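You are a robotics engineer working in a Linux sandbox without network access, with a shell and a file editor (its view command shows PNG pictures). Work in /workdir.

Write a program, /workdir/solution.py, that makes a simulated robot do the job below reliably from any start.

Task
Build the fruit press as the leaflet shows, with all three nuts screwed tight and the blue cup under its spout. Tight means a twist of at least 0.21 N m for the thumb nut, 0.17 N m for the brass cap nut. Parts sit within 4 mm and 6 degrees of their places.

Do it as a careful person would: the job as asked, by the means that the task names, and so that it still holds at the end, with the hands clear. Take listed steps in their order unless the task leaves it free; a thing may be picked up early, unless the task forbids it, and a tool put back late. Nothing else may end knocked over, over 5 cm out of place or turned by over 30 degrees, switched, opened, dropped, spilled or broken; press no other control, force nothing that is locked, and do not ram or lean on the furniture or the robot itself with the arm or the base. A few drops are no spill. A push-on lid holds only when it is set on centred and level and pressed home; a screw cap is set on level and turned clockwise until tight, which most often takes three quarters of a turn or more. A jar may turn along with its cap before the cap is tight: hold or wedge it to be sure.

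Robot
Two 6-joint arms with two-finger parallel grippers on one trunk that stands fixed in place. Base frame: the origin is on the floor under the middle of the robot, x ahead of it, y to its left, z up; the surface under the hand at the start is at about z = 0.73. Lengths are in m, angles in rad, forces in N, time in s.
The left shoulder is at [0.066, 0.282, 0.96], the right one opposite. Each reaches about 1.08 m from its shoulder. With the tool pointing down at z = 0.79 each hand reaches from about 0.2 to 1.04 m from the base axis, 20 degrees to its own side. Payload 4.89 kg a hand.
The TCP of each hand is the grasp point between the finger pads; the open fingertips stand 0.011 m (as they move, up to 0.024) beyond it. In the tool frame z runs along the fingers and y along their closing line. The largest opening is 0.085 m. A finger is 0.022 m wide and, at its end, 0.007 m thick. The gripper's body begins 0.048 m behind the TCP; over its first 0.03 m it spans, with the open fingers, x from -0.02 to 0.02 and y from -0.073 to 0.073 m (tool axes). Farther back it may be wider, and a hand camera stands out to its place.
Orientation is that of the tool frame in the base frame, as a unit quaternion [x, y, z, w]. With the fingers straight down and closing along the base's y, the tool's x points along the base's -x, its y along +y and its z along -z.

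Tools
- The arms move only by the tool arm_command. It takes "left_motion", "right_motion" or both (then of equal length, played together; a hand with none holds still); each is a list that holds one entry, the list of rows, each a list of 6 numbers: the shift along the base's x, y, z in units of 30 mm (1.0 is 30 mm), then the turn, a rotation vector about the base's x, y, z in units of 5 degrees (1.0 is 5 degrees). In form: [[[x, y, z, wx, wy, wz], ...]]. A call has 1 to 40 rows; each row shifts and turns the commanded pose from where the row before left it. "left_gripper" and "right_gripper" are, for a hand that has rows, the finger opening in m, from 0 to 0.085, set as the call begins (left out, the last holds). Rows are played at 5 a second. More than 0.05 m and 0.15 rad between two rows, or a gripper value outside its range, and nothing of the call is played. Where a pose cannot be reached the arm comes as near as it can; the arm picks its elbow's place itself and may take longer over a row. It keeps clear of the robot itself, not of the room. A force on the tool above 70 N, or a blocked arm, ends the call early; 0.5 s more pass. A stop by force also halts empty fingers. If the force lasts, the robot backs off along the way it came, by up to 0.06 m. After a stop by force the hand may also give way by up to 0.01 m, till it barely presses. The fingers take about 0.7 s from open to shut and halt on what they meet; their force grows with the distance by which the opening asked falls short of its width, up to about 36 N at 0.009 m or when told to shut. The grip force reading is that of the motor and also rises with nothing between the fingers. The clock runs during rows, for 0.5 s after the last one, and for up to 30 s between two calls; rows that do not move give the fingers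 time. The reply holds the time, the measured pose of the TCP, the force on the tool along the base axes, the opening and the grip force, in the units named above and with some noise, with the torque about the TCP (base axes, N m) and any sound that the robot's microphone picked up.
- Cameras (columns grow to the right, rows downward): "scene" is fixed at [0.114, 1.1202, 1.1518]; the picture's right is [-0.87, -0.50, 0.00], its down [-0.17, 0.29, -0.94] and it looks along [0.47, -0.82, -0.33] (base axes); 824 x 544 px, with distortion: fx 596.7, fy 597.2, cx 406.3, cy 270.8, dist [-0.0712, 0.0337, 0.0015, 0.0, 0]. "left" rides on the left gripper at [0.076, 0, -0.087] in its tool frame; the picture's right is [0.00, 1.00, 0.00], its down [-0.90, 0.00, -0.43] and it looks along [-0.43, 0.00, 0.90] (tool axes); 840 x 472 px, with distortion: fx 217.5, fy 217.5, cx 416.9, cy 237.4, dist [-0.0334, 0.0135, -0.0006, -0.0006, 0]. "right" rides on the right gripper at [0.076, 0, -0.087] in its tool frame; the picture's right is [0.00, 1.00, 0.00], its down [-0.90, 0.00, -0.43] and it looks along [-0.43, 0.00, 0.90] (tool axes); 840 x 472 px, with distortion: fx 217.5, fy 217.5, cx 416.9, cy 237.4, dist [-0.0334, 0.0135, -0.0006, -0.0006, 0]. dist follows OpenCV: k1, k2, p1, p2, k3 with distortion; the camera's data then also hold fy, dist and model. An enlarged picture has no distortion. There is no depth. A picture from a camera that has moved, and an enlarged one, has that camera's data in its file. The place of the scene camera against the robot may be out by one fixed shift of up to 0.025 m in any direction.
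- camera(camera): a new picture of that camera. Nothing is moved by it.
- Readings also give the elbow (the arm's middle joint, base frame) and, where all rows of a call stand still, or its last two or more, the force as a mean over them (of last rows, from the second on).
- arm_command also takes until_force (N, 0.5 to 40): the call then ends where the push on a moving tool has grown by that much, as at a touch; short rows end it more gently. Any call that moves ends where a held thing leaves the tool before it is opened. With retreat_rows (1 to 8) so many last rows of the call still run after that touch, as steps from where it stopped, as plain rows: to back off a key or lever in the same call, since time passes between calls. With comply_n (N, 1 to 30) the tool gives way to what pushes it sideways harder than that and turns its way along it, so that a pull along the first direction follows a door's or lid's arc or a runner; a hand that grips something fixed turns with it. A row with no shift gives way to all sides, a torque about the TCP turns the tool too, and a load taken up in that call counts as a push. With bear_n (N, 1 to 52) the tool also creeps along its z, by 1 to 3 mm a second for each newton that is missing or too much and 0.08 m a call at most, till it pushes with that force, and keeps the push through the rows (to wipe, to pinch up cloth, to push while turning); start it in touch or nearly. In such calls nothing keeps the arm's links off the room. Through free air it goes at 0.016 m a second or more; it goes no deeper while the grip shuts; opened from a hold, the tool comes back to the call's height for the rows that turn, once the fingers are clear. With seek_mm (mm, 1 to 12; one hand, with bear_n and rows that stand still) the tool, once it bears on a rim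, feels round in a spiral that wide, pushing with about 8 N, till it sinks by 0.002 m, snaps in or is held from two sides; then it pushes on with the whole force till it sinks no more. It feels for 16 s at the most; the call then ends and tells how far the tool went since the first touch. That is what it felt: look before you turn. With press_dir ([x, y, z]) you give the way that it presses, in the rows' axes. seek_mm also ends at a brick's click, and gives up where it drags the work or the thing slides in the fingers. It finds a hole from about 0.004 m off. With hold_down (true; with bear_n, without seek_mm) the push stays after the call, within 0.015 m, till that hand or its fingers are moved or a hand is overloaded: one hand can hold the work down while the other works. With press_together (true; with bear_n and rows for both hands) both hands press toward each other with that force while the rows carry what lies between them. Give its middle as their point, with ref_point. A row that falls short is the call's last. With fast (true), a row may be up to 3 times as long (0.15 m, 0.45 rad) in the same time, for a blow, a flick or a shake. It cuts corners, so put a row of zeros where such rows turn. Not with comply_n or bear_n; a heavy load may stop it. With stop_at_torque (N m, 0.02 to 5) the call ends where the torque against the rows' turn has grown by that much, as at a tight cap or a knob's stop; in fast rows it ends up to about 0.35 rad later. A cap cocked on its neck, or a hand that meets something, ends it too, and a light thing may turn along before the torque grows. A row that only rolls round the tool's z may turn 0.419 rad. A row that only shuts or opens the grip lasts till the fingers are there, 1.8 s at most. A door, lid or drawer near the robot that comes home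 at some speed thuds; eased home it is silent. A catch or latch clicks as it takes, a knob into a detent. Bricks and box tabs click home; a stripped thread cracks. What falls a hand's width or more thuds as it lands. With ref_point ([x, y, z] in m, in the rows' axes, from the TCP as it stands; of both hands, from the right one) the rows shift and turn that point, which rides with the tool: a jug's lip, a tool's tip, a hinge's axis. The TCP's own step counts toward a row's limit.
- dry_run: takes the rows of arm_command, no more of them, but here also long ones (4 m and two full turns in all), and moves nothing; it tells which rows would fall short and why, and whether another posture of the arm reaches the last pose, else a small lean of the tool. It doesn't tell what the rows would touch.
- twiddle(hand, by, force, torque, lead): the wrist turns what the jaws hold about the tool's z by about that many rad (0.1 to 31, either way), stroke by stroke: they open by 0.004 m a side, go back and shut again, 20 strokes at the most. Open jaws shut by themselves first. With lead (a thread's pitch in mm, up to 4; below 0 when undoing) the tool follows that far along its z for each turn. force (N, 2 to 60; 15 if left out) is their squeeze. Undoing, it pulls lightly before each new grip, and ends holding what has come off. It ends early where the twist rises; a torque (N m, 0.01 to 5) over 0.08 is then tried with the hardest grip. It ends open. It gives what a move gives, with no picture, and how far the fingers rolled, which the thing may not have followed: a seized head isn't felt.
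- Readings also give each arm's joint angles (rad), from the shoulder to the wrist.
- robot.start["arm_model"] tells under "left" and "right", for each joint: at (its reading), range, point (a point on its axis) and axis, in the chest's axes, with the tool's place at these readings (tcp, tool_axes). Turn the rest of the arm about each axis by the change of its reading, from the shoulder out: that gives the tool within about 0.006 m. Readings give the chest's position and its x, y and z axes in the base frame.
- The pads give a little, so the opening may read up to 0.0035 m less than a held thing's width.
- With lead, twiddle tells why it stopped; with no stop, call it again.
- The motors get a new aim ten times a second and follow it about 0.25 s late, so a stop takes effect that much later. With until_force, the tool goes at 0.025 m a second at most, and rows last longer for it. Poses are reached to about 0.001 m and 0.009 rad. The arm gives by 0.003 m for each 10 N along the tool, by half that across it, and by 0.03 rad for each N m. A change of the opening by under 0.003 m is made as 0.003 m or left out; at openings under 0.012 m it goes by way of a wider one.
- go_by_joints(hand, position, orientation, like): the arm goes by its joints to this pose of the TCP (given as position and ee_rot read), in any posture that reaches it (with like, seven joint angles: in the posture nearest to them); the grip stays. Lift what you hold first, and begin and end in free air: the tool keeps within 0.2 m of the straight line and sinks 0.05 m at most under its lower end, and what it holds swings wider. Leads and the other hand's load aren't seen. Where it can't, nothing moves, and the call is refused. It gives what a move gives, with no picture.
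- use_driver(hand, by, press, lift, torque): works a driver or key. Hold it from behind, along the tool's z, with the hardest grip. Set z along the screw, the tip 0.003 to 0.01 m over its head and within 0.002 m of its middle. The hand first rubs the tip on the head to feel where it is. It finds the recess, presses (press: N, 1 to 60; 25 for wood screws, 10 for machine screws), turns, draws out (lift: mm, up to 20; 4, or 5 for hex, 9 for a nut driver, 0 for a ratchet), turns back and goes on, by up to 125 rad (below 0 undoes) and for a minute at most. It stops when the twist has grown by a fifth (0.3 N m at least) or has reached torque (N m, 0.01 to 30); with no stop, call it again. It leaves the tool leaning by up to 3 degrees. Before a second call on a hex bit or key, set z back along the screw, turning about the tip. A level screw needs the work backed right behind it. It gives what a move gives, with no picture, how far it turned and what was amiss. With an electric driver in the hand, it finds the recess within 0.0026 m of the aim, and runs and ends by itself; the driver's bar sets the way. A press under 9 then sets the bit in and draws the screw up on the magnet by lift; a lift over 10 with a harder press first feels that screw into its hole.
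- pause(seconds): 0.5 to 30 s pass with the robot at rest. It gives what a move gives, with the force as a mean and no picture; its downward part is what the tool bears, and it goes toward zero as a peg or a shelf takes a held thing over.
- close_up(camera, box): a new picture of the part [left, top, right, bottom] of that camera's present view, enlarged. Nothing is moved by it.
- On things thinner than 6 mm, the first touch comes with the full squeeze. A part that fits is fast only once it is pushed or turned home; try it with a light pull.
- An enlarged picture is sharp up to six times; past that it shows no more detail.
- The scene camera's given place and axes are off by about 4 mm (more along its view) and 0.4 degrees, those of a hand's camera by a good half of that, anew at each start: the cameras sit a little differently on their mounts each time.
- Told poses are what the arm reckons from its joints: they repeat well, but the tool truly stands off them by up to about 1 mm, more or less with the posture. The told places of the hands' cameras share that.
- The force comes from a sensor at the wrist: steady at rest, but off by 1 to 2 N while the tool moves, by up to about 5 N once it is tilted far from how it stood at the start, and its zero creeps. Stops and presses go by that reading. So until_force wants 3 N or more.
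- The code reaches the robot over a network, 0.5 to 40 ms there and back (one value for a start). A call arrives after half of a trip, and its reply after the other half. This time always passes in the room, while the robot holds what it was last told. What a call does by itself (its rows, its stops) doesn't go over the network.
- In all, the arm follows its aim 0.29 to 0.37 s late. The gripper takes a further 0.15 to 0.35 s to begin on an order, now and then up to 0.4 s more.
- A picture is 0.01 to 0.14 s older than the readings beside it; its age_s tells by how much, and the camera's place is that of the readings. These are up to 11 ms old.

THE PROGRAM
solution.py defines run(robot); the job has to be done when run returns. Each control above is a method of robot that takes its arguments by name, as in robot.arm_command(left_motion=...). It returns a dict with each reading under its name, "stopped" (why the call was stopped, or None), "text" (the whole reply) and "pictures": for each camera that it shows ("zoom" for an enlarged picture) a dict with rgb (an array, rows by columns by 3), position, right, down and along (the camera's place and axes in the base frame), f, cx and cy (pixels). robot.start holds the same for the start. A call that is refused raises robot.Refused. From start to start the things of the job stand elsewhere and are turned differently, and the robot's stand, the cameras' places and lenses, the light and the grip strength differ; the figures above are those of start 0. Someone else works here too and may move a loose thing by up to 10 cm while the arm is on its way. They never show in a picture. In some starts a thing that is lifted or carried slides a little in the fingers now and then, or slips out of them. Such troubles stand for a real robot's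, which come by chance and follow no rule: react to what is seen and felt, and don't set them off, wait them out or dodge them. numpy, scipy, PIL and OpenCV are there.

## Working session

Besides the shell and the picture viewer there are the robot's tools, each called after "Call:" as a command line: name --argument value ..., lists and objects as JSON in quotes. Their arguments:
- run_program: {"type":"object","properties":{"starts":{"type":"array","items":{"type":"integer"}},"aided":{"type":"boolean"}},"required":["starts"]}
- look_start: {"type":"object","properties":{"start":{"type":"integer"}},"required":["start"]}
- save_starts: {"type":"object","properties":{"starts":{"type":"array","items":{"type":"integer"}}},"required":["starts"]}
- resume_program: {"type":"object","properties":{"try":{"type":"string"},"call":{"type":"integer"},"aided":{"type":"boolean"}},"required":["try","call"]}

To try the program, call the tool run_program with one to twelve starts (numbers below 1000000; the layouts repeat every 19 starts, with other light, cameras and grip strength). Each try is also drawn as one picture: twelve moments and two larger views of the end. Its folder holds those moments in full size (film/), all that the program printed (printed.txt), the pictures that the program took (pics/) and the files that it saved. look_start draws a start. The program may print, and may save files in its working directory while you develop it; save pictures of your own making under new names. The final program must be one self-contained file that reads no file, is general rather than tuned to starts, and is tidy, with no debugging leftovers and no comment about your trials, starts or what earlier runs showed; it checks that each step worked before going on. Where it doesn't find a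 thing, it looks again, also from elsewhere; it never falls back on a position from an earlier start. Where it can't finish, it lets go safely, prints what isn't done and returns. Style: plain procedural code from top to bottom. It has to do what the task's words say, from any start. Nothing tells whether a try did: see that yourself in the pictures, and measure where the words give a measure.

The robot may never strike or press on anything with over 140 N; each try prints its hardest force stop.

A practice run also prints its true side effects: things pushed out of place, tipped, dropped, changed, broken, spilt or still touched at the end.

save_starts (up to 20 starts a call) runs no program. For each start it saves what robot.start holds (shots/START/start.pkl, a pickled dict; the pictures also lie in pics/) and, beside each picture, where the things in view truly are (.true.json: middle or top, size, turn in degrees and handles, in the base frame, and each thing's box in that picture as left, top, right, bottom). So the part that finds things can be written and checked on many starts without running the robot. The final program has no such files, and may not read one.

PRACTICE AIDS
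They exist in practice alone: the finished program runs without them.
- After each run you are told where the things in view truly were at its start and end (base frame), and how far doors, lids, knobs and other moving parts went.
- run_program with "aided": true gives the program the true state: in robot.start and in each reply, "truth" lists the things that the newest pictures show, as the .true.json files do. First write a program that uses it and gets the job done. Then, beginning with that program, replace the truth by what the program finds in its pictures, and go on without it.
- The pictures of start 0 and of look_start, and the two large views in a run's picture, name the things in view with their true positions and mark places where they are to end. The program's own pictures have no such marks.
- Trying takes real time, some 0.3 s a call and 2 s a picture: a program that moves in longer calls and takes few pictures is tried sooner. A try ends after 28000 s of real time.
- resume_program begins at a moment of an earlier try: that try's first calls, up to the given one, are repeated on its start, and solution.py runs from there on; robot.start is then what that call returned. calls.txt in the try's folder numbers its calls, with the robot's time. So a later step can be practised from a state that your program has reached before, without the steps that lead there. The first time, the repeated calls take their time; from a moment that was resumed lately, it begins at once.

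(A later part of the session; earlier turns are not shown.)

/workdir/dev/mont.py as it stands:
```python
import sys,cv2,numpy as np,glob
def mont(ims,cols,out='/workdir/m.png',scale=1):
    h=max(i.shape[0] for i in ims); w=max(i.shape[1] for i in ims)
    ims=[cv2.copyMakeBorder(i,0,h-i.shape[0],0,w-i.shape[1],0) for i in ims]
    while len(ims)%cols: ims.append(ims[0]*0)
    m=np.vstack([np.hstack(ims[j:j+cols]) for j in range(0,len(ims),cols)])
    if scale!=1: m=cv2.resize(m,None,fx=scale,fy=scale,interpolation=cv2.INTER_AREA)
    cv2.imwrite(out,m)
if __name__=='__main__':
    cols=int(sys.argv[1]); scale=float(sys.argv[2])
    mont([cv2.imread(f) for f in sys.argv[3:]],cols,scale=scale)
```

Call:
run_program --starts '[151,152,153,154,155,156,157,158,159,160,161,162]'

```text
start 151: the program ran to its end; ended at 1277 s after 495 calls; force stops 0; side effects: none; picture: runs/082_start151/film.png
truly, at the start (base frame, m): fruit press stand middle [0.518, 0.147, 0.846], turned 160.0 degrees; tasting cup middle [0.349, 0.397, 0.762], turned -38.0 degrees; juice pan middle [0.562, 0.533, 0.746], turned -90.0 degrees; basket floor middle [0.392, 0.553, 0.745], turned -90.0 degrees; wooden stave middle [0.365, -0.074, 0.779], turned -87.0 degrees; wooden stave middle [0.367, -0.13, 0.779], turned -87.0 degrees; wooden stave middle [0.37, -0.186, 0.779], turned -87.0 degrees; wooden stave middle [0.373, -0.241, 0.779], turned -87.0 degrees; wooden stave middle [0.376, -0.297, 0.779], turned -87.0 degrees; wooden stave middle [0.434, -0.07, 0.779], turned -87.0 degrees; wooden stave middle [0.437, -0.126, 0.779], turned -87.0 degrees; wooden stave middle [0.44, -0.182, 0.779], turned -87.0 degrees; wooden stave middle [0.443, -0.238, 0.779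], turned -87.0 degrees; wooden stave middle [0.446, -0.294, 0.779], turned -87.0 degrees; basket hoop middle [0.465, 0.377, 0.745], turned -90.0 degrees; press plunger middle [0.607, 0.37, 0.78], turned -90.0 degrees
truly, at the end (base frame, m): fruit press stand middle [0.518, 0.147, 0.846], turned 160.0 degrees; tasting cup middle [0.561, 0.265, 0.757], turned 3.0 degrees; juice pan middle [0.526, 0.167, 0.811], turned 160.0 degrees; basket floor middle [0.519, 0.147, 0.814], turned -164.0 degrees; wooden stave middle [0.502, 0.1, 0.853], turned -20.0 degrees; wooden stave middle [0.533, 0.098, 0.853], turned 16.0 degrees; wooden stave middle [0.558, 0.115, 0.853], turned 53.0 degrees; wooden stave middle [0.48, 0.177, 0.853], turned 53.0 degrees; wooden stave middle [0.505, 0.195, 0.853], turned 16.0 degrees; wooden stave middle [0.478, 0.118, 0.853], turned -56.0 degrees; wooden stave middle [0.469, 0.148, 0.853], turned -92.0 degrees; wooden stave middle [0.569, 0.145, 0.853], turned -91.0 degrees; wooden stave middle [0.561, 0.175, 0.853], turned -55.0 degrees; wooden stave middle [0.536, 0.193, 0.853], turned -20.0 degrees; basket hoop middle [0.519, 0.146, 0.891], turned -125.0 degrees; press plunger middle [0.519, 0.149, 0.87], turned -124.0 degrees
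Setback: the stave needs another grip.
The press is built.

start 152: the program ran to its end; ended at 1541 s after 589 calls; force stops 0; side effects: none; picture: runs/082_start152/film.png
truly, at the start (base frame, m): fruit press stand middle [0.53, 0.254, 0.846], turned -170.0 degrees; tasting cup middle [0.414, 0.433, 0.762], turned -89.0 degrees; juice pan middle [0.608, 0.619, 0.746], turned -89.0 degrees; basket floor middle [0.438, 0.636, 0.745], turned -89.0 degrees; wooden stave middle [0.444, 0.071, 0.779], turned -99.0 degrees; wooden stave middle [0.435, 0.015, 0.779], turned -99.0 degrees; wooden stave middle [0.425, -0.04, 0.779], turned -99.0 degrees; wooden stave middle [0.416, -0.095, 0.779], turned -99.0 degrees; wooden stave middle [0.407, -0.15, 0.779], turned -99.0 degrees; wooden stave middle [0.513, 0.059, 0.779], turned -99.0 degrees; wooden stave middle [0.504, 0.004, 0.779], turned -99.0 degrees; wooden stave middle [0.494, -0.051, 0.779], turned -99.0 degrees; wooden stave middle [0.485, -0.106, 0.779], turned -99.0 degrees; wooden stave middle [0.476, -0.162, 0.779], turned -99.0 degrees; basket hoop middle [0.513, 0.461, 0.745], turned -89.0 degrees; press plunger middle [0.655, 0.457, 0.78], turned -89.0 degrees
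truly, at the end (base frame, m): fruit press stand middle [0.533, 0.236, 0.846], turned -170.0 degrees; tasting cup middle [0.511, 0.359, 0.757], turned 161.0 degrees; juice pan middle [0.529, 0.256, 0.811], turned -170.0 degrees; basket floor middle [0.534, 0.235, 0.814], turned -135.0 degrees; wooden stave middle [0.542, 0.186, 0.853], turned 9.0 degrees; wooden stave middle [0.511, 0.191, 0.853], turned -25.0 degrees; wooden stave middle [0.49, 0.212, 0.853], turned -63.0 degrees; wooden stave middle [0.578, 0.258, 0.853], turned -63.0 degrees; wooden stave middle [0.557, 0.279, 0.853], turned -27.0 degrees; wooden stave middle [0.569, 0.2, 0.853], turned 46.0 degrees; wooden stave middle [0.584, 0.228, 0.853], turned 82.0 degrees; wooden stave middle [0.485, 0.242, 0.853], turned 81.0 degrees; wooden stave middle [0.499, 0.27, 0.853], turned 45.0 degrees; wooden stave middle [0.526, 0.285, 0.853], turned 9.0 degrees; basket hoop middle [0.534, 0.235, 0.891], turned -95.0 degrees; press plunger middle [0.533, 0.236, 0.87], turned -106.0 degrees
Setback: the floor is not where it should be.
Setback: the plunger is not in the fingers any more.
Setback: the handwheel is not in the fingers any more.
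The press is built.

start 153: the program ran to its end; ended at 1433 s after 570 calls; force stops 0; side effects: none; picture: runs/082_start153/film.png
truly, at the start (base frame, m): fruit press stand middle [0.671, 0.154, 0.846], turned -92.0 degrees; tasting cup middle [0.515, 0.35, 0.762], turned -90.0 degrees; juice pan middle [0.712, 0.533, 0.746], turned -90.0 degrees; basket floor middle [0.542, 0.553, 0.745], turned -90.0 degrees; wooden stave middle [0.521, -0.053, 0.779], turned -94.0 degrees; wooden stave middle [0.518, -0.109, 0.779], turned -94.0 degrees; wooden stave middle [0.514, -0.165, 0.779], turned -94.0 degrees; wooden stave middle [0.51, -0.221, 0.779], turned -94.0 degrees; wooden stave middle [0.507, -0.277, 0.779], turned -94.0 degrees; wooden stave middle [0.591, -0.058, 0.779], turned -94.0 degrees; wooden stave middle [0.588, -0.113, 0.779], turned -94.0 degrees; wooden stave middle [0.584, -0.169, 0.779], turned -94.0 degrees; wooden stave middle [0.58, -0.225, 0.779], turned -94.0 degrees; wooden stave middle [0.577, -0.281, 0.779], turned -94.0 degrees; basket hoop middle [0.615, 0.377, 0.745], turned -90.0 degrees; press plunger middle [0.757, 0.37, 0.78], turned -90.0 degrees
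truly, at the end (base frame, m): fruit press stand middle [0.671, 0.154, 0.846], turned -92.0 degrees; tasting cup middle [0.547, 0.159, 0.757], turned -107.0 degrees; juice pan middle [0.651, 0.155, 0.811], turned -92.0 degrees; basket floor middle [0.672, 0.153, 0.814], turned 160.0 degrees; wooden stave middle [0.722, 0.152, 0.853], turned -93.0 degrees; wooden stave middle [0.712, 0.124, 0.853], turned 53.0 degrees; wooden stave middle [0.687, 0.105, 0.853], turned 17.0 degrees; wooden stave middle [0.659, 0.201, 0.853], turned 17.0 degrees; wooden stave middle [0.633, 0.184, 0.853], turned 52.0 degrees; wooden stave middle [0.714, 0.182, 0.853], turned -56.0 degrees; wooden stave middle [0.689, 0.201, 0.853], turned -20.0 degrees; wooden stave middle [0.656, 0.106, 0.853], turned -19.0 degrees; wooden stave middle [0.631, 0.125, 0.853], turned -55.0 degrees; wooden stave middle [0.623, 0.155, 0.853], turned -92.0 degrees; basket hoop middle [0.673, 0.154, 0.891], turned -126.0 degrees; press plunger middle [0.672, 0.154, 0.87], turned -107.0 degrees
The press is built.

start 154: the program ran to its end; ended at 1345 s after 529 calls; force stops 0; side effects: none; picture: runs/082_start154/film.png
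truly, at the start (base frame, m): fruit press stand middle [0.669, 0.248, 0.846], turned 19.0 degrees; tasting cup middle [0.513, 0.471, 0.762], turned -86.0 degrees; juice pan middle [0.697, 0.667, 0.746], turned -86.0 degrees; basket floor middle [0.526, 0.675, 0.745], turned -86.0 degrees; wooden stave middle [0.52, 0.047, 0.779], turned -90.0 degrees; wooden stave middle [0.52, -0.009, 0.779], turned -90.0 degrees; wooden stave middle [0.52, -0.065, 0.779], turned -90.0 degrees; wooden stave middle [0.52, -0.121, 0.779], turned -90.0 degrees; wooden stave middle [0.52, -0.177, 0.779], turned -90.0 degrees; wooden stave middle [0.59, 0.047, 0.779], turned -90.0 degrees; wooden stave middle [0.59, -0.009, 0.779], turned -90.0 degrees; wooden stave middle [0.59, -0.065, 0.779], turned -90.0 degrees; wooden stave middle [0.59, -0.121, 0.779], turned -90.0 degrees; wooden stave middle [0.59, -0.177, 0.779], turned -90.0 degrees; basket hoop middle [0.611, 0.505, 0.745], turned -86.0 degrees; press plunger middle [0.753, 0.507, 0.78], turned -86.0 degrees
truly, at the end (base frame, m): fruit press stand middle [0.669, 0.248, 0.846], turned 19.0 degrees; tasting cup middle [0.71, 0.13, 0.757], turned 167.0 degrees; juice pan middle [0.677, 0.228, 0.811], turned 18.0 degrees; basket floor middle [0.67, 0.247, 0.814], turned -90.0 degrees; wooden stave middle [0.655, 0.295, 0.853], turned 18.0 degrees; wooden stave middle [0.685, 0.294, 0.853], turned -18.0 degrees; wooden stave middle [0.71, 0.276, 0.853], turned -54.0 degrees; wooden stave middle [0.63, 0.218, 0.853], turned -53.0 degrees; wooden stave middle [0.654, 0.2, 0.853], turned -20.0 degrees; wooden stave middle [0.63, 0.277, 0.853], turned 55.0 degrees; wooden stave middle [0.62, 0.247, 0.853], turned -90.0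 degrees; wooden stave middle [0.72, 0.248, 0.853], turned -91.0 degrees; wooden stave middle [0.71, 0.218, 0.853], turned 54.0 degrees; wooden stave middle [0.685, 0.2, 0.853], turned 17.0 degrees; basket hoop middle [0.671, 0.247, 0.891], turned -133.0 degrees; press plunger middle [0.67, 0.248, 0.87], turned -97.0 degrees
Setback: the cup is not where it should be.
The press is built.

start 155: the program ran to its end; ended at 1363 s after 549 calls; force stops 0; side effects: none; picture: runs/082_start155/film.png
truly, at the start (base frame, m): fruit press stand middle [0.455, 0.154, 0.846], turned 165.0 degrees; tasting cup middle [0.347, 0.357, 0.762], turned -93.0 degrees; juice pan middle [0.554, 0.528, 0.746], turned -93.0 degrees; basket floor middle [0.386, 0.558, 0.745], turned -93.0 degrees; wooden stave middle [0.363, -0.074, 0.779], turned -86.0 degrees; wooden stave middle [0.368, -0.129, 0.779], turned -86.0 degrees; wooden stave middle [0.372, -0.185, 0.779], turned -86.0 degrees; wooden stave middle [0.376, -0.241, 0.779], turned -86.0 degrees; wooden stave middle [0.38, -0.297, 0.779], turned -86.0 degrees; wooden stave middle [0.433, -0.068, 0.779], turned -86.0 degrees; wooden stave middle [0.437, -0.124, 0.779], turned -86.0 degrees; wooden stave middle [0.442, -0.18, 0.779], turned -86.0 degrees; wooden stave middle [0.446, -0.236, 0.779], turned -86.0 degrees; wooden stave middle [0.45, -0.292, 0.779], turned -86.0 degrees; basket hoop middle [0.448, 0.378, 0.745], turned -93.0 degrees; press plunger middle [0.59, 0.362, 0.78], turned -93.0 degrees
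truly, at the end (base frame, m): fruit press stand middle [0.455, 0.154, 0.846], turned 165.0 degrees; tasting cup middle [0.488, 0.274, 0.757], turned -34.0 degrees; juice pan middle [0.461, 0.174, 0.811], turned 165.0 degrees; basket floor middle [0.457, 0.154, 0.814], turned -159.0 degrees; wooden stave middle [0.443, 0.106, 0.853], turned -16.0 degrees; wooden stave middle [0.475, 0.107, 0.853], turned 20.0 degrees; wooden stave middle [0.499, 0.126, 0.853], turned 57.0 degrees; wooden stave middle [0.415, 0.181, 0.853], turned 57.0 degrees; wooden stave middle [0.44, 0.2, 0.853], turned 21.0 degrees; wooden stave middle [0.418, 0.123, 0.853], turned -51.0 degrees; wooden stave middle [0.407, 0.152, 0.853], turned -87.0 degrees; wooden stave middle [0.506, 0.156, 0.853], turned -87.0 degrees; wooden stave middle [0.496, 0.186, 0.853], turned -51.0 degrees; wooden stave middle [0.47, 0.202, 0.853], turned -15.0 degrees; basket hoop middle [0.457, 0.154, 0.891], turned -123.0 degrees; press plunger middle [0.455, 0.152, 0.87], turned -123.0 degrees
The press is built.

start 156: the program ran to its end; ended at 1322 s after 499 calls; force stops 0; side effects: none; picture: runs/082_start156/film.png
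truly, at the start (base frame, m): fruit press stand middle [0.55, 0.244, 0.846], turned -91.0 degrees; tasting cup middle [0.399, 0.499, 0.762], turned 143.0 degrees; juice pan middle [0.612, 0.633, 0.746], turned -90.0 degrees; basket floor middle [0.442, 0.653, 0.745], turned -90.0 degrees; wooden stave middle [0.42, 0.047, 0.779], turned -90.0 degrees; wooden stave middle [0.42, -0.009, 0.779], turned -90.0 degrees; wooden stave middle [0.42, -0.065, 0.779], turned -90.0 degrees; wooden stave middle [0.42, -0.121, 0.779], turned -90.0 degrees; wooden stave middle [0.42, -0.177, 0.779], turned -90.0 degrees; wooden stave middle [0.49, 0.047, 0.779], turned -90.0 degrees; wooden stave middle [0.49, -0.009, 0.779], turned -90.0 degrees; wooden stave middle [0.49, -0.065, 0.779], turned -90.0 degrees; wooden stave middle [0.49, -0.121, 0.779], turned -90.0 degrees; wooden stave middle [0.49, -0.177, 0.779], turned -90.0 degrees; basket hoop middle [0.515, 0.477, 0.745], turned -90.0 degrees; press plunger middle [0.655, 0.49, 0.78], turned -2.0 degrees
truly, at the end (base frame, m): fruit press stand middle [0.55, 0.244, 0.846], turned -91.0 degrees; tasting cup middle [0.425, 0.247, 0.757], turned 112.0 degrees; juice pan middle [0.53, 0.245, 0.811], turned -91.0 degrees; basket floor middle [0.552, 0.244, 0.814], turned 161.0 degrees; wooden stave middle [0.602, 0.243, 0.853], turned -91.0 degrees; wooden stave middle [0.591, 0.214, 0.853], turned 53.0 degrees; wooden stave middle [0.566, 0.197, 0.853], turned 17.0 degrees; wooden stave middle [0.535, 0.197, 0.853], turned -19.0 degrees; wooden stave middle [0.51, 0.215, 0.853], turned -55.0 degrees; wooden stave middle [0.593, 0.273, 0.853], turned -55.0 degrees; wooden stave middle [0.568, 0.291, 0.853], turned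 -19.0 degrees; wooden stave middle [0.537, 0.291, 0.853], turned 17.0 degrees; wooden stave middle [0.512, 0.274, 0.853], turned 53.0 degrees; wooden stave middle [0.502, 0.245, 0.853], turned -91.0 degrees; basket hoop middle [0.552, 0.244, 0.891], turned -138.0 degrees; press plunger middle [0.552, 0.245, 0.87], turned -18.0 degrees
Setback: the hoop is not where it should be.
The press is built.

start 157: the program ran to its end; ended at 1397 s after 534 calls; force stops 0; side effects: none; picture: runs/082_start157/film.png
truly, at the start (base frame, m): fruit press stand middle [0.615, 0.25, 0.846], turned -90.0 degrees; tasting cup middle [0.449, 0.484, 0.762], turned -106.0 degrees; juice pan middle [0.645, 0.664, 0.746], turned -85.0 degrees; basket floor middle [0.474, 0.671, 0.745], turned -85.0 degrees; wooden stave middle [0.471, 0.043, 0.779], turned -93.0 degrees; wooden stave middle [0.469, -0.013, 0.779], turned -93.0 degrees; wooden stave middle [0.466, -0.069, 0.779], turned -93.0 degrees; wooden stave middle [0.463, -0.125, 0.779], turned -93.0 degrees; wooden stave middle [0.461, -0.181, 0.779], turned -93.0 degrees; wooden stave middle [0.541, 0.039, 0.779], turned -93.0 degrees; wooden stave middle [0.538, -0.017, 0.779], turned -93.0 degrees; wooden stave middle [0.536, -0.072, 0.779], turned -93.0 degrees; wooden stave middle [0.533, -0.128, 0.779], turned -93.0 degrees; wooden stave middle [0.531, -0.184, 0.779], turned -93.0 degrees; basket hoop middle [0.561, 0.501, 0.745], turned -85.0 degrees; press plunger middle [0.699, 0.494, 0.78], turned 31.0 degrees
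truly, at the end (base frame, m): fruit press stand middle [0.615, 0.25, 0.846], turned -90.0 degrees; tasting cup middle [0.49, 0.251, 0.757], turned -136.0 degrees; juice pan middle [0.594, 0.25, 0.811], turned -90.0 degrees; basket floor middle [0.616, 0.249, 0.814], turned -55.0 degrees; wooden stave middle [0.666, 0.248, 0.853], turned -91.0 degrees; wooden stave middle [0.655, 0.219, 0.853], turned 53.0 degrees; wooden stave middle [0.63, 0.201, 0.853], turned 17.0 degrees; wooden stave middle [0.601, 0.297, 0.853], turned 17.0 degrees; wooden stave middle [0.576, 0.279, 0.853], turned 53.0 degrees; wooden stave middle [0.656, 0.277, 0.853], turned -55.0 degrees; wooden stave middle [0.632, 0.296, 0.853], turned -19.0 degrees; wooden stave middle [0.599, 0.202, 0.853], turned -19.0 degrees; wooden stave middle [0.574, 0.221, 0.853], turned -54.0 degrees; wooden stave middle [0.566, 0.25, 0.853], turned -92.0 degrees; basket hoop middle [0.616, 0.25, 0.891], turned -132.0 degrees; press plunger middle [0.615, 0.249, 0.87], turned 16.0 degrees
Setback: the stave is not in the fingers any more.
The press is built.

start 158: the program ran to its end; ended at 1368 s after 518 calls; force stops 0; side effects: none; picture: runs/082_start158/film.png
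truly, at the start (base frame, m): fruit press stand middle [0.615, 0.2, 0.846], turned -90.0 degrees; tasting cup middle [0.447, 0.489, 0.762], turned 84.0 degrees; juice pan middle [0.662, 0.583, 0.746], turned -90.0 degrees; basket floor middle [0.492, 0.603, 0.745], turned -90.0 degrees; wooden stave middle [0.471, -0.031, 0.779], turned -93.0 degrees; wooden stave middle [0.468, -0.087, 0.779], turned -93.0 degrees; wooden stave middle [0.465, -0.143, 0.779], turned -93.0 degrees; wooden stave middle [0.462, -0.199, 0.779], turned -93.0 degrees; wooden stave middle [0.459, -0.255, 0.779], turned -93.0 degrees; wooden stave middle [0.541, -0.035, 0.779], turned -93.0 degrees; wooden stave middle [0.538, -0.091, 0.779], turned -93.0 degrees; wooden stave middle [0.535, -0.147, 0.779], turned -93.0 degrees; wooden stave middle [0.532, -0.203, 0.779], turned -93.0 degrees; wooden stave middle [0.528, -0.259, 0.779], turned -93.0 degrees; basket hoop middle [0.565, 0.427, 0.745], turned -90.0 degrees; press plunger middle [0.707, 0.42, 0.78], turned -90.0 degrees
truly, at the end (base frame, m): fruit press stand middle [0.615, 0.201, 0.846], turned -90.0 degrees; tasting cup middle [0.49, 0.2, 0.757], turned 55.0 degrees; juice pan middle [0.595, 0.201, 0.811], turned -90.0 degrees; basket floor middle [0.616, 0.2, 0.814], turned 161.0 degrees; wooden stave middle [0.666, 0.199, 0.853], turned -90.0 degrees; wooden stave middle [0.656, 0.171, 0.853], turned 53.0 degrees; wooden stave middle [0.631, 0.153, 0.853], turned 18.0 degrees; wooden stave middle [0.602, 0.248, 0.853], turned 17.0 degrees; wooden stave middle [0.576, 0.172, 0.853], turned -55.0 degrees; wooden stave middle [0.657, 0.229, 0.853], turned -55.0 degrees; wooden stave middle [0.633, 0.247, 0.853],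 turned -19.0 degrees; wooden stave middle [0.6, 0.153, 0.853], turned -19.0 degrees; wooden stave middle [0.577, 0.23, 0.853], turned 53.0 degrees; wooden stave middle [0.567, 0.201, 0.853], turned -91.0 degrees; basket hoop middle [0.616, 0.201, 0.891], turned -123.0 degrees; press plunger middle [0.616, 0.202, 0.87], turned -119.0 degrees
Setback: the fingers did not get round the floor.
The press is built.

start 159: the program ran to its end; ended at 1414 s after 556 calls; force stops 0; side effects: none; picture: runs/082_start159/film.png
truly, at the start (base frame, m): fruit press stand middle [0.558, 0.148, 0.846], turned 158.0 degrees; tasting cup middle [0.398, 0.422, 0.762], turned -16.0 degrees; juice pan middle [0.612, 0.533, 0.746], turned -90.0 degrees; basket floor middle [0.442, 0.553, 0.745], turned -90.0 degrees; wooden stave middle [0.428, -0.06, 0.779], turned -93.0 degrees; wooden stave middle [0.425, -0.116, 0.779], turned -93.0 degrees; wooden stave middle [0.422, -0.172, 0.779], turned -93.0 degrees; wooden stave middle [0.419, -0.228, 0.779], turned -93.0 degrees; wooden stave middle [0.416, -0.284, 0.779], turned -93.0 degrees; wooden stave middle [0.498, -0.064, 0.779], turned -93.0 degrees; wooden stave middle [0.495, -0.12, 0.779], turned -93.0 degrees; wooden stave middle [0.492, -0.176, 0.779], turned -93.0 degrees; wooden stave middle [0.489, -0.232, 0.779], turned -93.0 degrees; wooden stave middle [0.486, -0.288, 0.779], turned -93.0 degrees; basket hoop middle [0.515, 0.377, 0.745], turned -90.0 degrees; press plunger middle [0.675, 0.355, 0.78], turned 116.0 degrees
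truly, at the end (base frame, m): fruit press stand middle [0.558, 0.148, 0.846], turned 158.0 degrees; tasting cup middle [0.605, 0.265, 0.757], turned 22.0 degrees; juice pan middle [0.566, 0.168, 0.811], turned 159.0 degrees; basket floor middle [0.56, 0.148, 0.814], turned -165.0 degrees; wooden stave middle [0.541, 0.101, 0.853], turned -22.0 degrees; wooden stave middle [0.518, 0.12, 0.853], turned -57.0 degrees; wooden stave middle [0.599, 0.116, 0.853], turned 51.0 degrees; wooden stave middle [0.521, 0.179, 0.853], turned 52.0 degrees; wooden stave middle [0.547, 0.196, 0.853], turned 15.0 degrees; wooden stave middle [0.573, 0.099, 0.853], turned 14.0 degrees; wooden stave middle [0.51, 0.15, 0.853], turned -93.0 degrees; wooden stave middle [0.61, 0.145, 0.853], turned -93.0 degrees; wooden stave middle [0.602, 0.175, 0.853], turned -57.0 degrees; wooden stave middle [0.578, 0.194, 0.853], turned -21.0 degrees; basket hoop middle [0.559, 0.148, 0.891], turned -127.0 degrees; press plunger middle [0.558, 0.147, 0.87], turned 94.0 degrees
Setback: the cap nut is not where it should be.
The press is built.

start 160: the program ran to its end; ended at 1351 s after 530 calls; force stops 0; side effects: none; picture: runs/082_start160/film.png
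truly, at the start (base frame, m): fruit press stand middle [0.503, 0.244, 0.846], turned 161.0 degrees; tasting cup middle [0.365, 0.45, 0.762], turned -90.0 degrees; juice pan middle [0.562, 0.633, 0.746], turned -90.0 degrees; basket floor middle [0.392, 0.653, 0.745], turned -90.0 degrees; wooden stave middle [0.38, 0.03, 0.779], turned -95.0 degrees; wooden stave middle [0.375, -0.026, 0.779], turned -95.0 degrees; wooden stave middle [0.371, -0.082, 0.779], turned -95.0 degrees; wooden stave middle [0.366, -0.138, 0.779], turned -95.0 degrees; wooden stave middle [0.362, -0.194, 0.779], turned -95.0 degrees; wooden stave middle [0.449, 0.024, 0.779], turned -95.0 degrees; wooden stave middle [0.445, -0.032, 0.779], turned -95.0 degrees; wooden stave middle [0.441, -0.087, 0.779], turned -95.0 degrees; wooden stave middle [0.436, -0.143, 0.779], turned -95.0 degrees; wooden stave middle [0.432, -0.199, 0.779], turned -95.0 degrees; basket hoop middle [0.465, 0.477, 0.745], turned -90.0 degrees; press plunger middle [0.607, 0.47, 0.78], turned -90.0 degrees
truly, at the end (base frame, m): fruit press stand middle [0.503, 0.244, 0.846], turned 161.0 degrees; tasting cup middle [0.545, 0.362, 0.757], turned -50.0 degrees; juice pan middle [0.511, 0.264, 0.811], turned 161.0 degrees; basket floor middle [0.505, 0.244, 0.814], turned 161.0 degrees; wooden stave middle [0.489, 0.197, 0.853], turned -19.0 degrees; wooden stave middle [0.463, 0.216, 0.853], turned -55.0 degrees; wooden stave middle [0.455, 0.245, 0.853], turned -91.0 degrees; wooden stave middle [0.465, 0.274, 0.853], turned 53.0 degrees; wooden stave middle [0.49, 0.291, 0.853], turned 17.0 degrees; wooden stave middle [0.519, 0.196, 0.853], turned 17.0 degrees; wooden stave middle [0.544, 0.214, 0.853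], turned 53.0 degrees; wooden stave middle [0.555, 0.243, 0.853], turned -91.0 degrees; wooden stave middle [0.546, 0.273, 0.853], turned -55.0 degrees; wooden stave middle [0.521, 0.291, 0.853], turned -19.0 degrees; basket hoop middle [0.505, 0.245, 0.891], turned -140.0 degrees; press plunger middle [0.502, 0.245, 0.87], turned -109.0 degrees
The press is built.

start 161: the program ran to its end; ended at 1373 s after 527 calls; force stops 0; side effects: none; picture: runs/082_start161/film.png
truly, at the start (base frame, m): fruit press stand middle [0.504, 0.317, 0.846], turned 166.0 degrees; tasting cup middle [0.349, 0.565, 0.762], turned 172.0 degrees; juice pan middle [0.562, 0.683, 0.746], turned -90.0 degrees; basket floor middle [0.392, 0.703, 0.745], turned -90.0 degrees; wooden stave middle [0.369, 0.099, 0.779], turned -92.0 degrees; wooden stave middle [0.367, 0.043, 0.779], turned -92.0 degrees; wooden stave middle [0.365, -0.013, 0.779], turned -92.0 degrees; wooden stave middle [0.362, -0.069, 0.779], turned -92.0 degrees; wooden stave middle [0.36, -0.125, 0.779], turned -92.0 degrees; wooden stave middle [0.439, 0.096, 0.779], turned -92.0 degrees; wooden stave middle [0.437, 0.04, 0.779], turned -92.0 degrees; wooden stave middle [0.435, -0.016, 0.779], turned -92.0 degrees; wooden stave middle [0.432, -0.072, 0.779], turned -92.0 degrees; wooden stave middle [0.43, -0.128, 0.779], turned -92.0 degrees; basket hoop middle [0.465, 0.527, 0.745], turned -90.0 degrees; press plunger middle [0.607, 0.52, 0.78], turned -90.0 degrees
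truly, at the end (base frame, m): fruit press stand middle [0.501, 0.305, 0.846], turned 166.0 degrees; tasting cup middle [0.531, 0.427, 0.757], turned -156.0 degrees; juice pan middle [0.507, 0.326, 0.811], turned 166.0 degrees; basket floor middle [0.502, 0.305, 0.814], turned -159.0 degrees; wooden stave middle [0.489, 0.257, 0.853], turned -16.0 degrees; wooden stave middle [0.465, 0.275, 0.853], turned -51.0 degrees; wooden stave middle [0.452, 0.303, 0.853], turned -87.0 degrees; wooden stave middle [0.461, 0.333, 0.853], turned 57.0 degrees; wooden stave middle [0.485, 0.352, 0.853], turned 21.0 degrees; wooden stave middle [0.52, 0.259, 0.853], turned 20.0 degrees; wooden stave middle [0.544, 0.278, 0.853], turned 56.0 degrees; wooden stave middle [0.552, 0.308, 0.853], turned -87.0 degrees; wooden stave middle [0.541, 0.337, 0.853], turned -51.0 degrees; wooden stave middle [0.515, 0.353, 0.853], turned -16.0 degrees; basket hoop middle [0.502, 0.305, 0.891], turned -133.0 degrees; press plunger middle [0.501, 0.307, 0.87], turned -118.0 degrees
The press is built.

start 162: the program ran to its end; ended at 1357 s after 528 calls; force stops 0; side effects: none; picture: runs/082_start162/film.png
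truly, at the start (base frame, m): fruit press stand middle [0.472, 0.144, 0.846], turned -158.0 degrees; tasting cup middle [0.395, 0.397, 0.762], turned -95.0 degrees; juice pan middle [0.609, 0.561, 0.746], turned -95.0 degrees; basket floor middle [0.441, 0.597, 0.745], turned -95.0 degrees; wooden stave middle [0.42, -0.053, 0.779], turned -90.0 degrees; wooden stave middle [0.42, -0.109, 0.779], turned -90.0 degrees; wooden stave middle [0.42, -0.165, 0.779], turned -90.0 degrees; wooden stave middle [0.42, -0.221, 0.779], turned -90.0 degrees; wooden stave middle [0.42, -0.277, 0.779], turned -90.0 degrees; wooden stave middle [0.49, -0.053, 0.779], turned -90.0 degrees; wooden stave middle [0.49, -0.109, 0.779], turned -90.0 degrees; wooden stave middle [0.49, -0.165, 0.779], turned -90.0 degrees; wooden stave middle [0.49, -0.221, 0.779], turned -90.0 degrees; wooden stave middle [0.49, -0.277, 0.779], turned -90.0 degrees; basket hoop middle [0.498, 0.415, 0.745], turned -95.0 degrees; press plunger middle [0.615, 0.413, 0.78], turned -95.0 degrees
truly, at the end (base frame, m): fruit press stand middle [0.472, 0.144, 0.846], turned -158.0 degrees; tasting cup middle [0.425, 0.261, 0.757], turned -179.0 degrees; juice pan middle [0.464, 0.164, 0.811], turned -158.0 degrees; basket floor middle [0.473, 0.145, 0.814], turned -123.0 degrees; wooden stave middle [0.491, 0.098, 0.853], turned 20.0 degrees; wooden stave middle [0.514, 0.117, 0.853], turned 58.0 degrees; wooden stave middle [0.523, 0.147, 0.853], turned -87.0 degrees; wooden stave middle [0.423, 0.142, 0.853], turned -87.0 degrees; wooden stave middle [0.431, 0.172, 0.853], turned 57.0 degrees; wooden stave middle [0.46, 0.096, 0.853], turned -16.0 degrees; wooden stave middle [0.434, 0.114, 0.853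], turned -51.0 degrees; wooden stave middle [0.512, 0.176, 0.853], turned -51.0 degrees; wooden stave middle [0.486, 0.193, 0.853], turned -15.0 degrees; wooden stave middle [0.455, 0.192, 0.853], turned 20.0 degrees; basket hoop middle [0.472, 0.145, 0.891], turned -121.0 degrees; press plunger middle [0.473, 0.145, 0.87], turned -133.0 degrees
Setback: the crossbar is not in the fingers any more.
The press is built.
```

```bash
cd /workdir && cmp solution.py dev/solution_clean_v10.py && echo same && ls runs | tail -14 && F=""; for s in 151 152 153 154 155 156 157 158 159 160 161 162; do F="$F $(ls runs/082_start$s/pics/*_zoom.png | sort -V | tail -2)"; done; echo $F; python dev/mont.py 4 0.5 $F; wc solution.py
```

```text
same
080_start145
081_start140
082_start151
082_start152
082_start153
082_start154
082_start155
082_start156
082_start157
082_start158
082_start159
082_start160
082_start161
082_start162
runs/082_start151/pics/543_zoom.png runs/082_start151/pics/546_zoom.png runs/082_start152/pics/641_zoom.png runs/082_start152/pics/644_zoom.png runs/082_start153/pics/621_zoom.png runs/082_start153/pics/624_zoom.png runs/082_start154/pics/577_zoom.png runs/082_start154/pics/580_zoom.png runs/082_start155/pics/597_zoom.png runs/082_start155/pics/600_zoom.png runs/082_start156/pics/549_zoom.png runs/082_start156/pics/552_zoom.png runs/082_start157/pics/582_zoom.png runs/082_start157/pics/585_zoom.png runs/082_start158/pics/568_zoom.png runs/082_start158/pics/571_zoom.png runs/082_start159/pics/604_zoom.png runs/082_start159/pics/608_zoom.png runs/082_start160/pics/578_zoom.png runs/082_start160/pics/581_zoom.png runs/082_start161/pics/576_zoom.png runs/082_start161/pics/579_zoom.png runs/082_start162/pics/578_zoom.png runs/082_start162/pics/581_zoom.png
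 2032 13146 97730 solution.py
```

View /workdir/m.png

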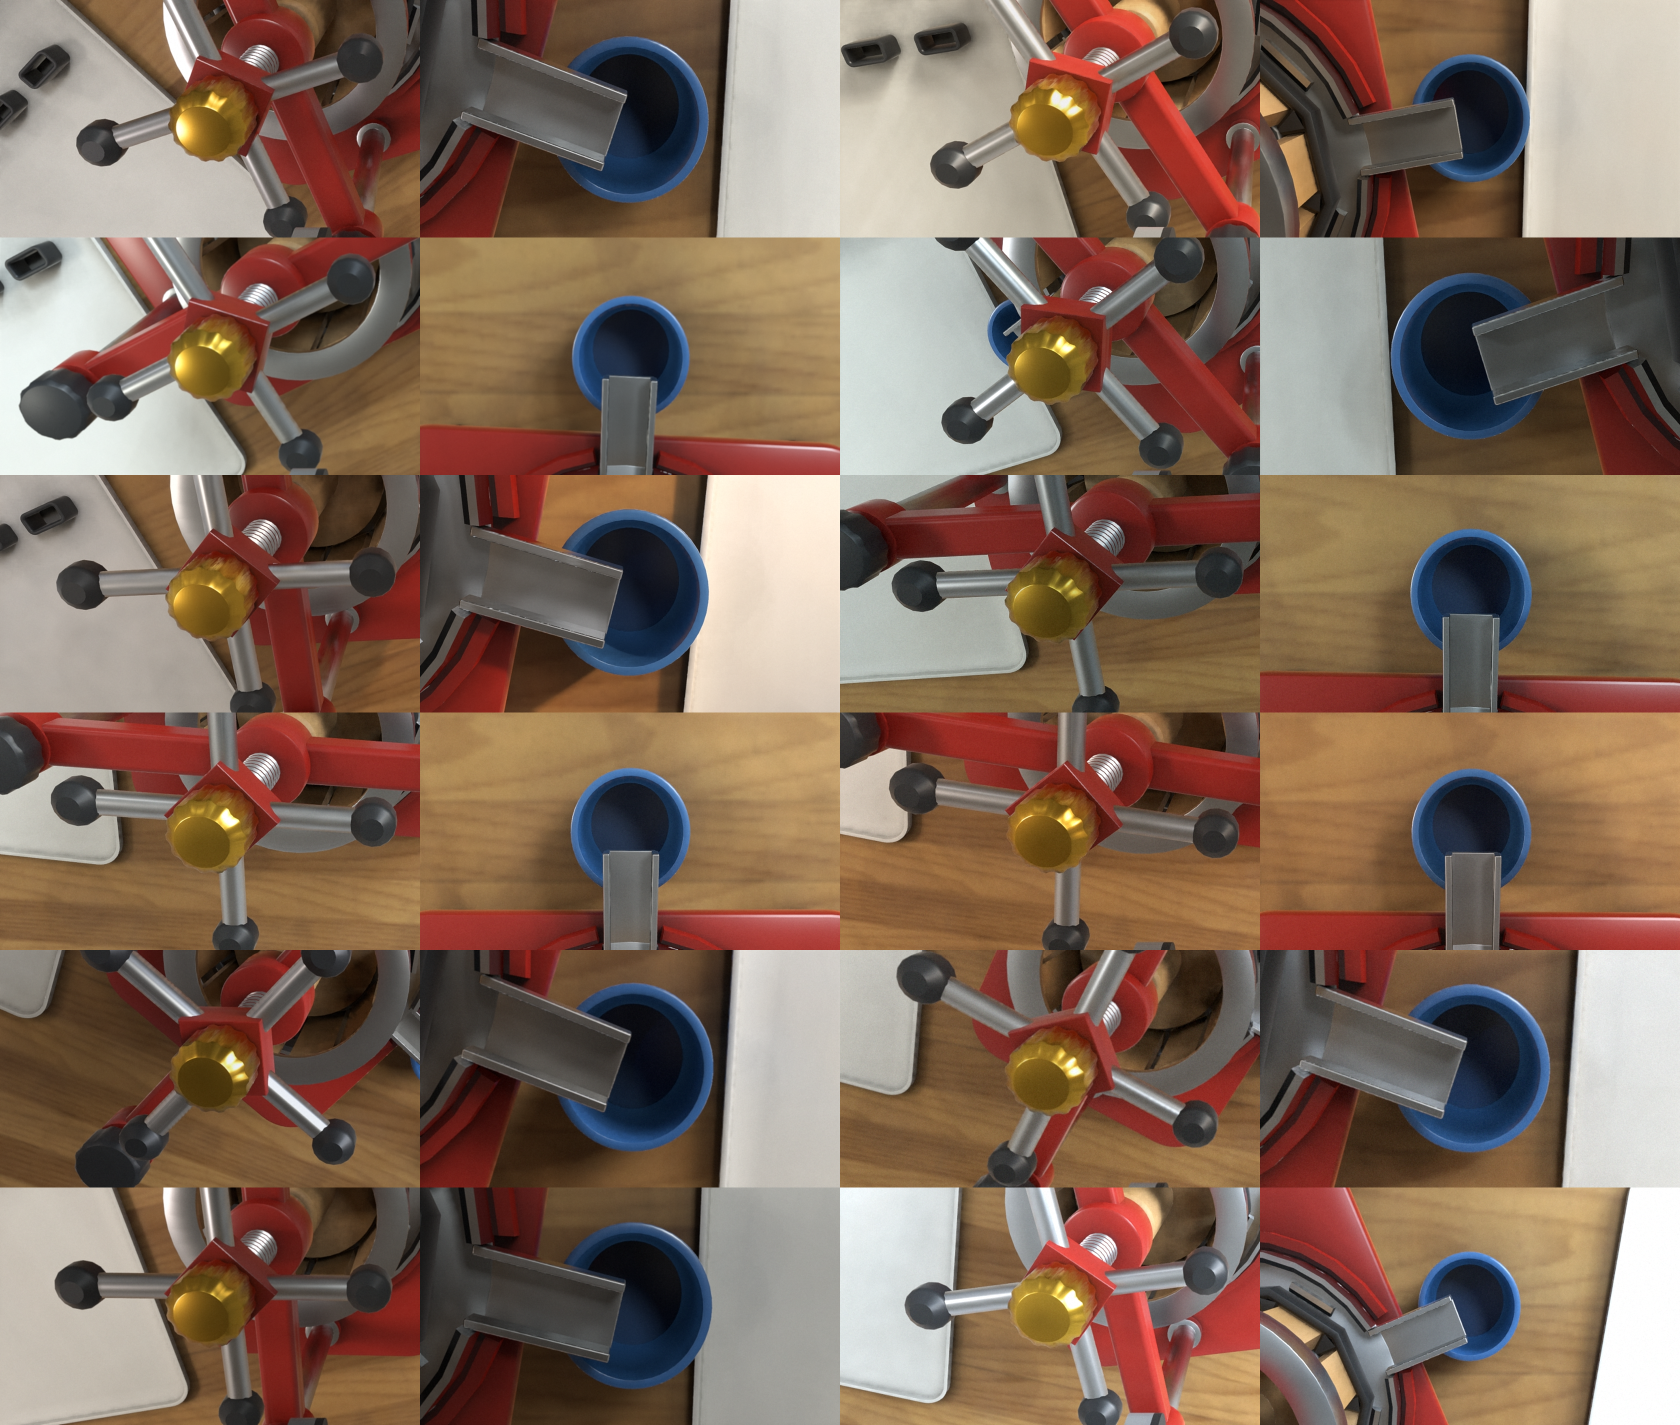

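```bash
cd /workdir && for s in 151 152 153 154 155 156 157 158 159 160 161 162; do echo "== $s"; cat runs/082_start$s/printed.txt | cut -c1-200; done; ls runs/082_start151
```

```text
== 151
Setback: the stave needs another grip.
The press is built.
== 152
Setback: the floor is not where it should be.
Setback: the plunger is not in the fingers any more.
Setback: the handwheel is not in the fingers any more.
The press is built.
== 153
The press is built.
== 154
Setback: the cup is not where it should be.
The press is built.
== 155
The press is built.
== 156
Setback: the hoop is not where it should be.
The press is built.
== 157
Setback: the stave is not in the fingers any more.
The press is built.
== 158
Setback: the fingers did not get round the floor.
The press is built.
== 159
Setback: the cap nut is not where it should be.
The press is built.
== 160
The press is built.
== 161
The press is built.
== 162
Setback: the crossbar is not in the fingers any more.
The press is built.
calls.txt
film
film.png
pics
printed.txt
solution.py
```

```bash
cd /workdir && ls runs/082_start151/film; python -c "
from PIL import Image
import glob
print(Image.open('runs/082_start151/film.png').size)
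for f in sorted(glob.glob('runs/082_start151/film/*.png')): print(f, Image.open(f).size)
"; for s in 151 152 153 154 155 156 157 158 159 160 161 162; do cmp solution.py runs/082_start$s/solution.py; done; grep -n "twiddle" solution.py; grep -nE "open\(|pickle|truth|imwrite|\.save\(" solution.py
```

```text
00_0s.png
01_41s.png
02_80s.png
03_139s.png
04_200s.png
05_255s.png
06_356s.png
07_443s.png
08_613s.png
09_988s.png
10_1095s.png
11_1277s.png
(1280, 1000)
runs/082_start151/film/00_0s.png (640, 400)
runs/082_start151/film/01_41s.png (640, 400)
runs/082_start151/film/02_80s.png (640, 400)
runs/082_start151/film/03_139s.png (640, 400)
runs/082_start151/film/04_200s.png (640, 400)
runs/082_start151/film/05_255s.png (640, 400)
runs/082_start151/film/06_356s.png (640, 400)
runs/082_start151/film/07_443s.png (640, 400)
runs/082_start151/film/08_613s.png (640, 400)
runs/082_start151/film/09_988s.png (640, 400)
runs/082_start151/film/10_1095s.png (640, 400)
runs/082_start151/film/11_1277s.png (640, 400)
1582:def twiddle(hand, pitch, torque):
1585:        stopped = call("twiddle", hand=hand, by=31 * np.sign(pitch), force=25, torque=torque, lead=pitch)["stopped"]
1597:        tight = "torque asked" in twiddle(hand, pitch, torque)
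1609:            twiddle(hand, -pitch, 2 * torque)
```

View /workdir/runs/082_start152/film.png

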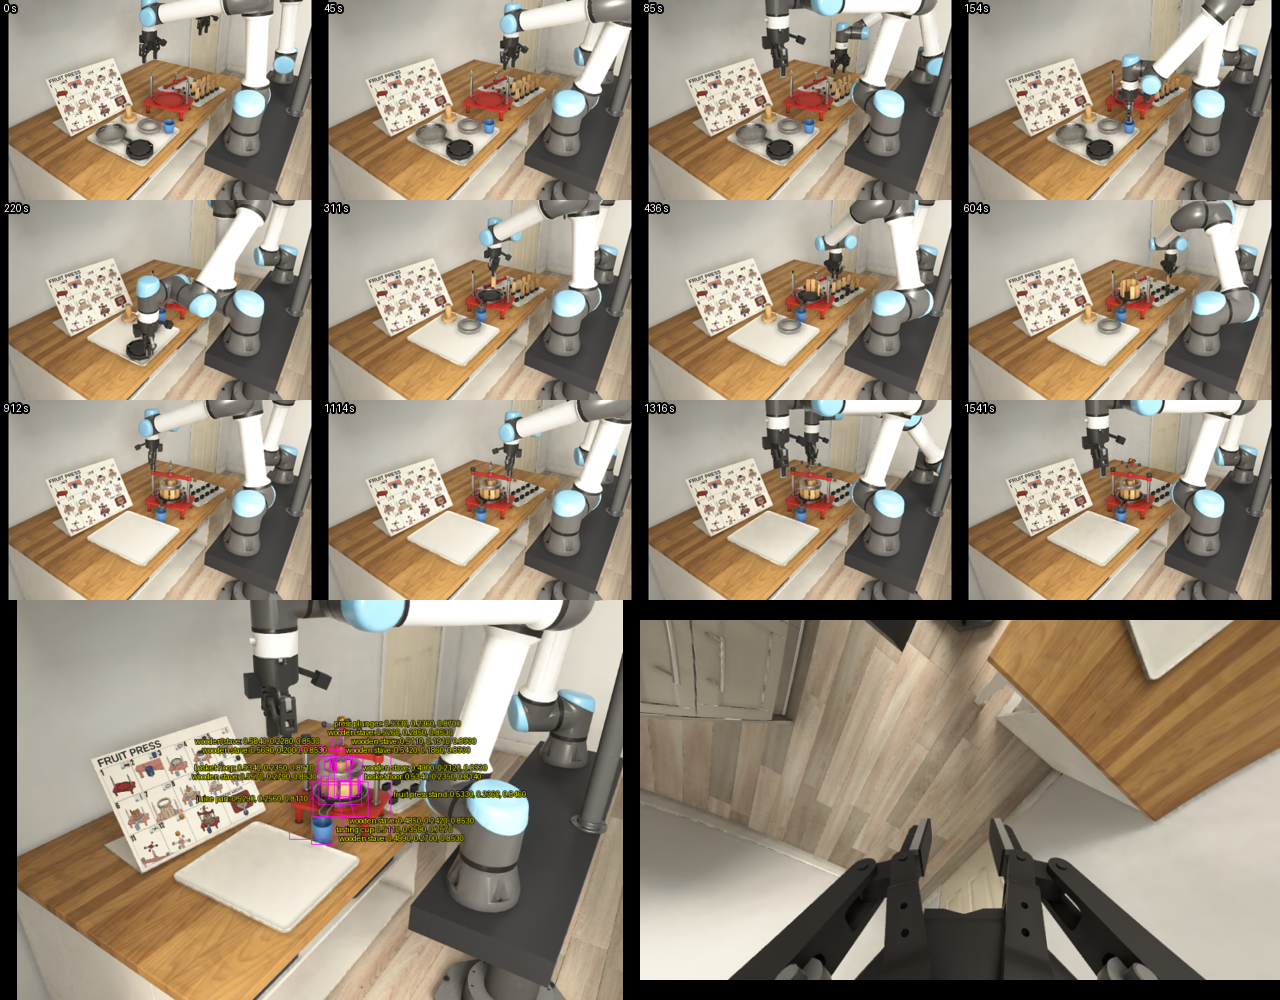

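```bash
cd /workdir && python - <<'E'
import glob, cv2, numpy as np
tiles=[]
for s in range(151,163):
    f=sorted(glob.glob(f'runs/082_start{s}/film/*.png'))[-1]
    im=cv2.imread(f); b,g,r=[im[...,i].astype(float) for i in range(3)]
    m=(r>80)&(r>2.3*g)&(r>2.3*b)
    ys,xs=np.nonzero(m); cx,cy=int(np.median(xs)),int(np.median(ys))-20
    x0=max(0,min(640-140,cx-70)); y0=max(0,min(400-160,cy-85))
    t=cv2.resize(im[y0:y0+160,x0:x0+140],None,fx=3,fy=3,interpolation=cv2.INTER_CUBIC)
    cv2.putText(t,str(s),(5,22),0,0.8,(0,255,255),2); tiles.append(t)
cv2.imwrite('ends_082.png',np.vstack([np.hstack(tiles[i:i+4]) for i in (0,4,8)]))
E
sed -n 1578,1620p solution.py; grep -i twiddle runs/082_start151/calls.txt | cut -c1-260; for s in $(seq 151 162); do echo -n "$s: "; grep -ic twiddle runs/082_start$s/calls.txt; done
```

```text
        nudge(hand, name, goal)
    raise Setback(f"the {kind_of(name)} has not come to rest in its place")


def twiddle(hand, pitch, torque):
    """Turns a nut on, or off with a pitch below 0, until something stops it; returns what did."""
    for _ in range(5):
        stopped = call("twiddle", hand=hand, by=31 * np.sign(pitch), force=25, torque=torque, lead=pitch)["stopped"]
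        AIM[hand] = tool(hand)
        if stopped:
            break
    return stopped or ""


def screw(hand, name, goal):
    """Turns the held nut down until it is tight on its seat; one that binds on the way is taken off again."""
    _, hold = HELD.pop(hand)
    pitch, torque = THREADS[kind_of(name)]
    for _ in range(3):
        tight = "torque asked" in twiddle(hand, pitch, torque)
        HELD[hand] = (name, hold)
        let_go(hand)
        T = measure(hand, name, WORLD[name], viewpoints(hand, name, AIM[hand])[::-1])
        seated = apart(T, goal) < 0.003 and T[2, 3] < goal[2, 3] + 0.002
        if tight and seated:
            return
        if apart(T, goal) > 0.003:
            break
        regrip(hand, name)
        _, hold = HELD.pop(hand)
        if tight:
            twiddle(hand, -pitch, 2 * torque)
            HELD[hand] = (name, hold)
            break
    raise Setback(f"the {kind_of(name)} has not come down tight on its seat")


# ---------------------------------------------------------------- making room and mending mishaps

def room_at(name, points, height=0.04):
    """How far these points are from the things other than the part that stand higher than this."""
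    low = np.uint8(height_map(0, name) < STATE["table"] + height)
    return cv2.distanceTransform(low, cv2.DIST_L2, 5)[cells(points)] * MAP_CELL
414 725.0 s twiddle
415 790.2 s twiddle
416 828.6 s twiddle
437 922.9 s twiddle
438 987.8 s twiddle
439 1026.6 s twiddle
484 1164.0 s twiddle
485 1228.0 s twiddle
486 1263.0 s twiddle
151: 9
152: 9
153: 9
154: 9
155: 9
156: 9
157: 9
158: 9
159: 9
160: 9
161: 9
162: 9
```

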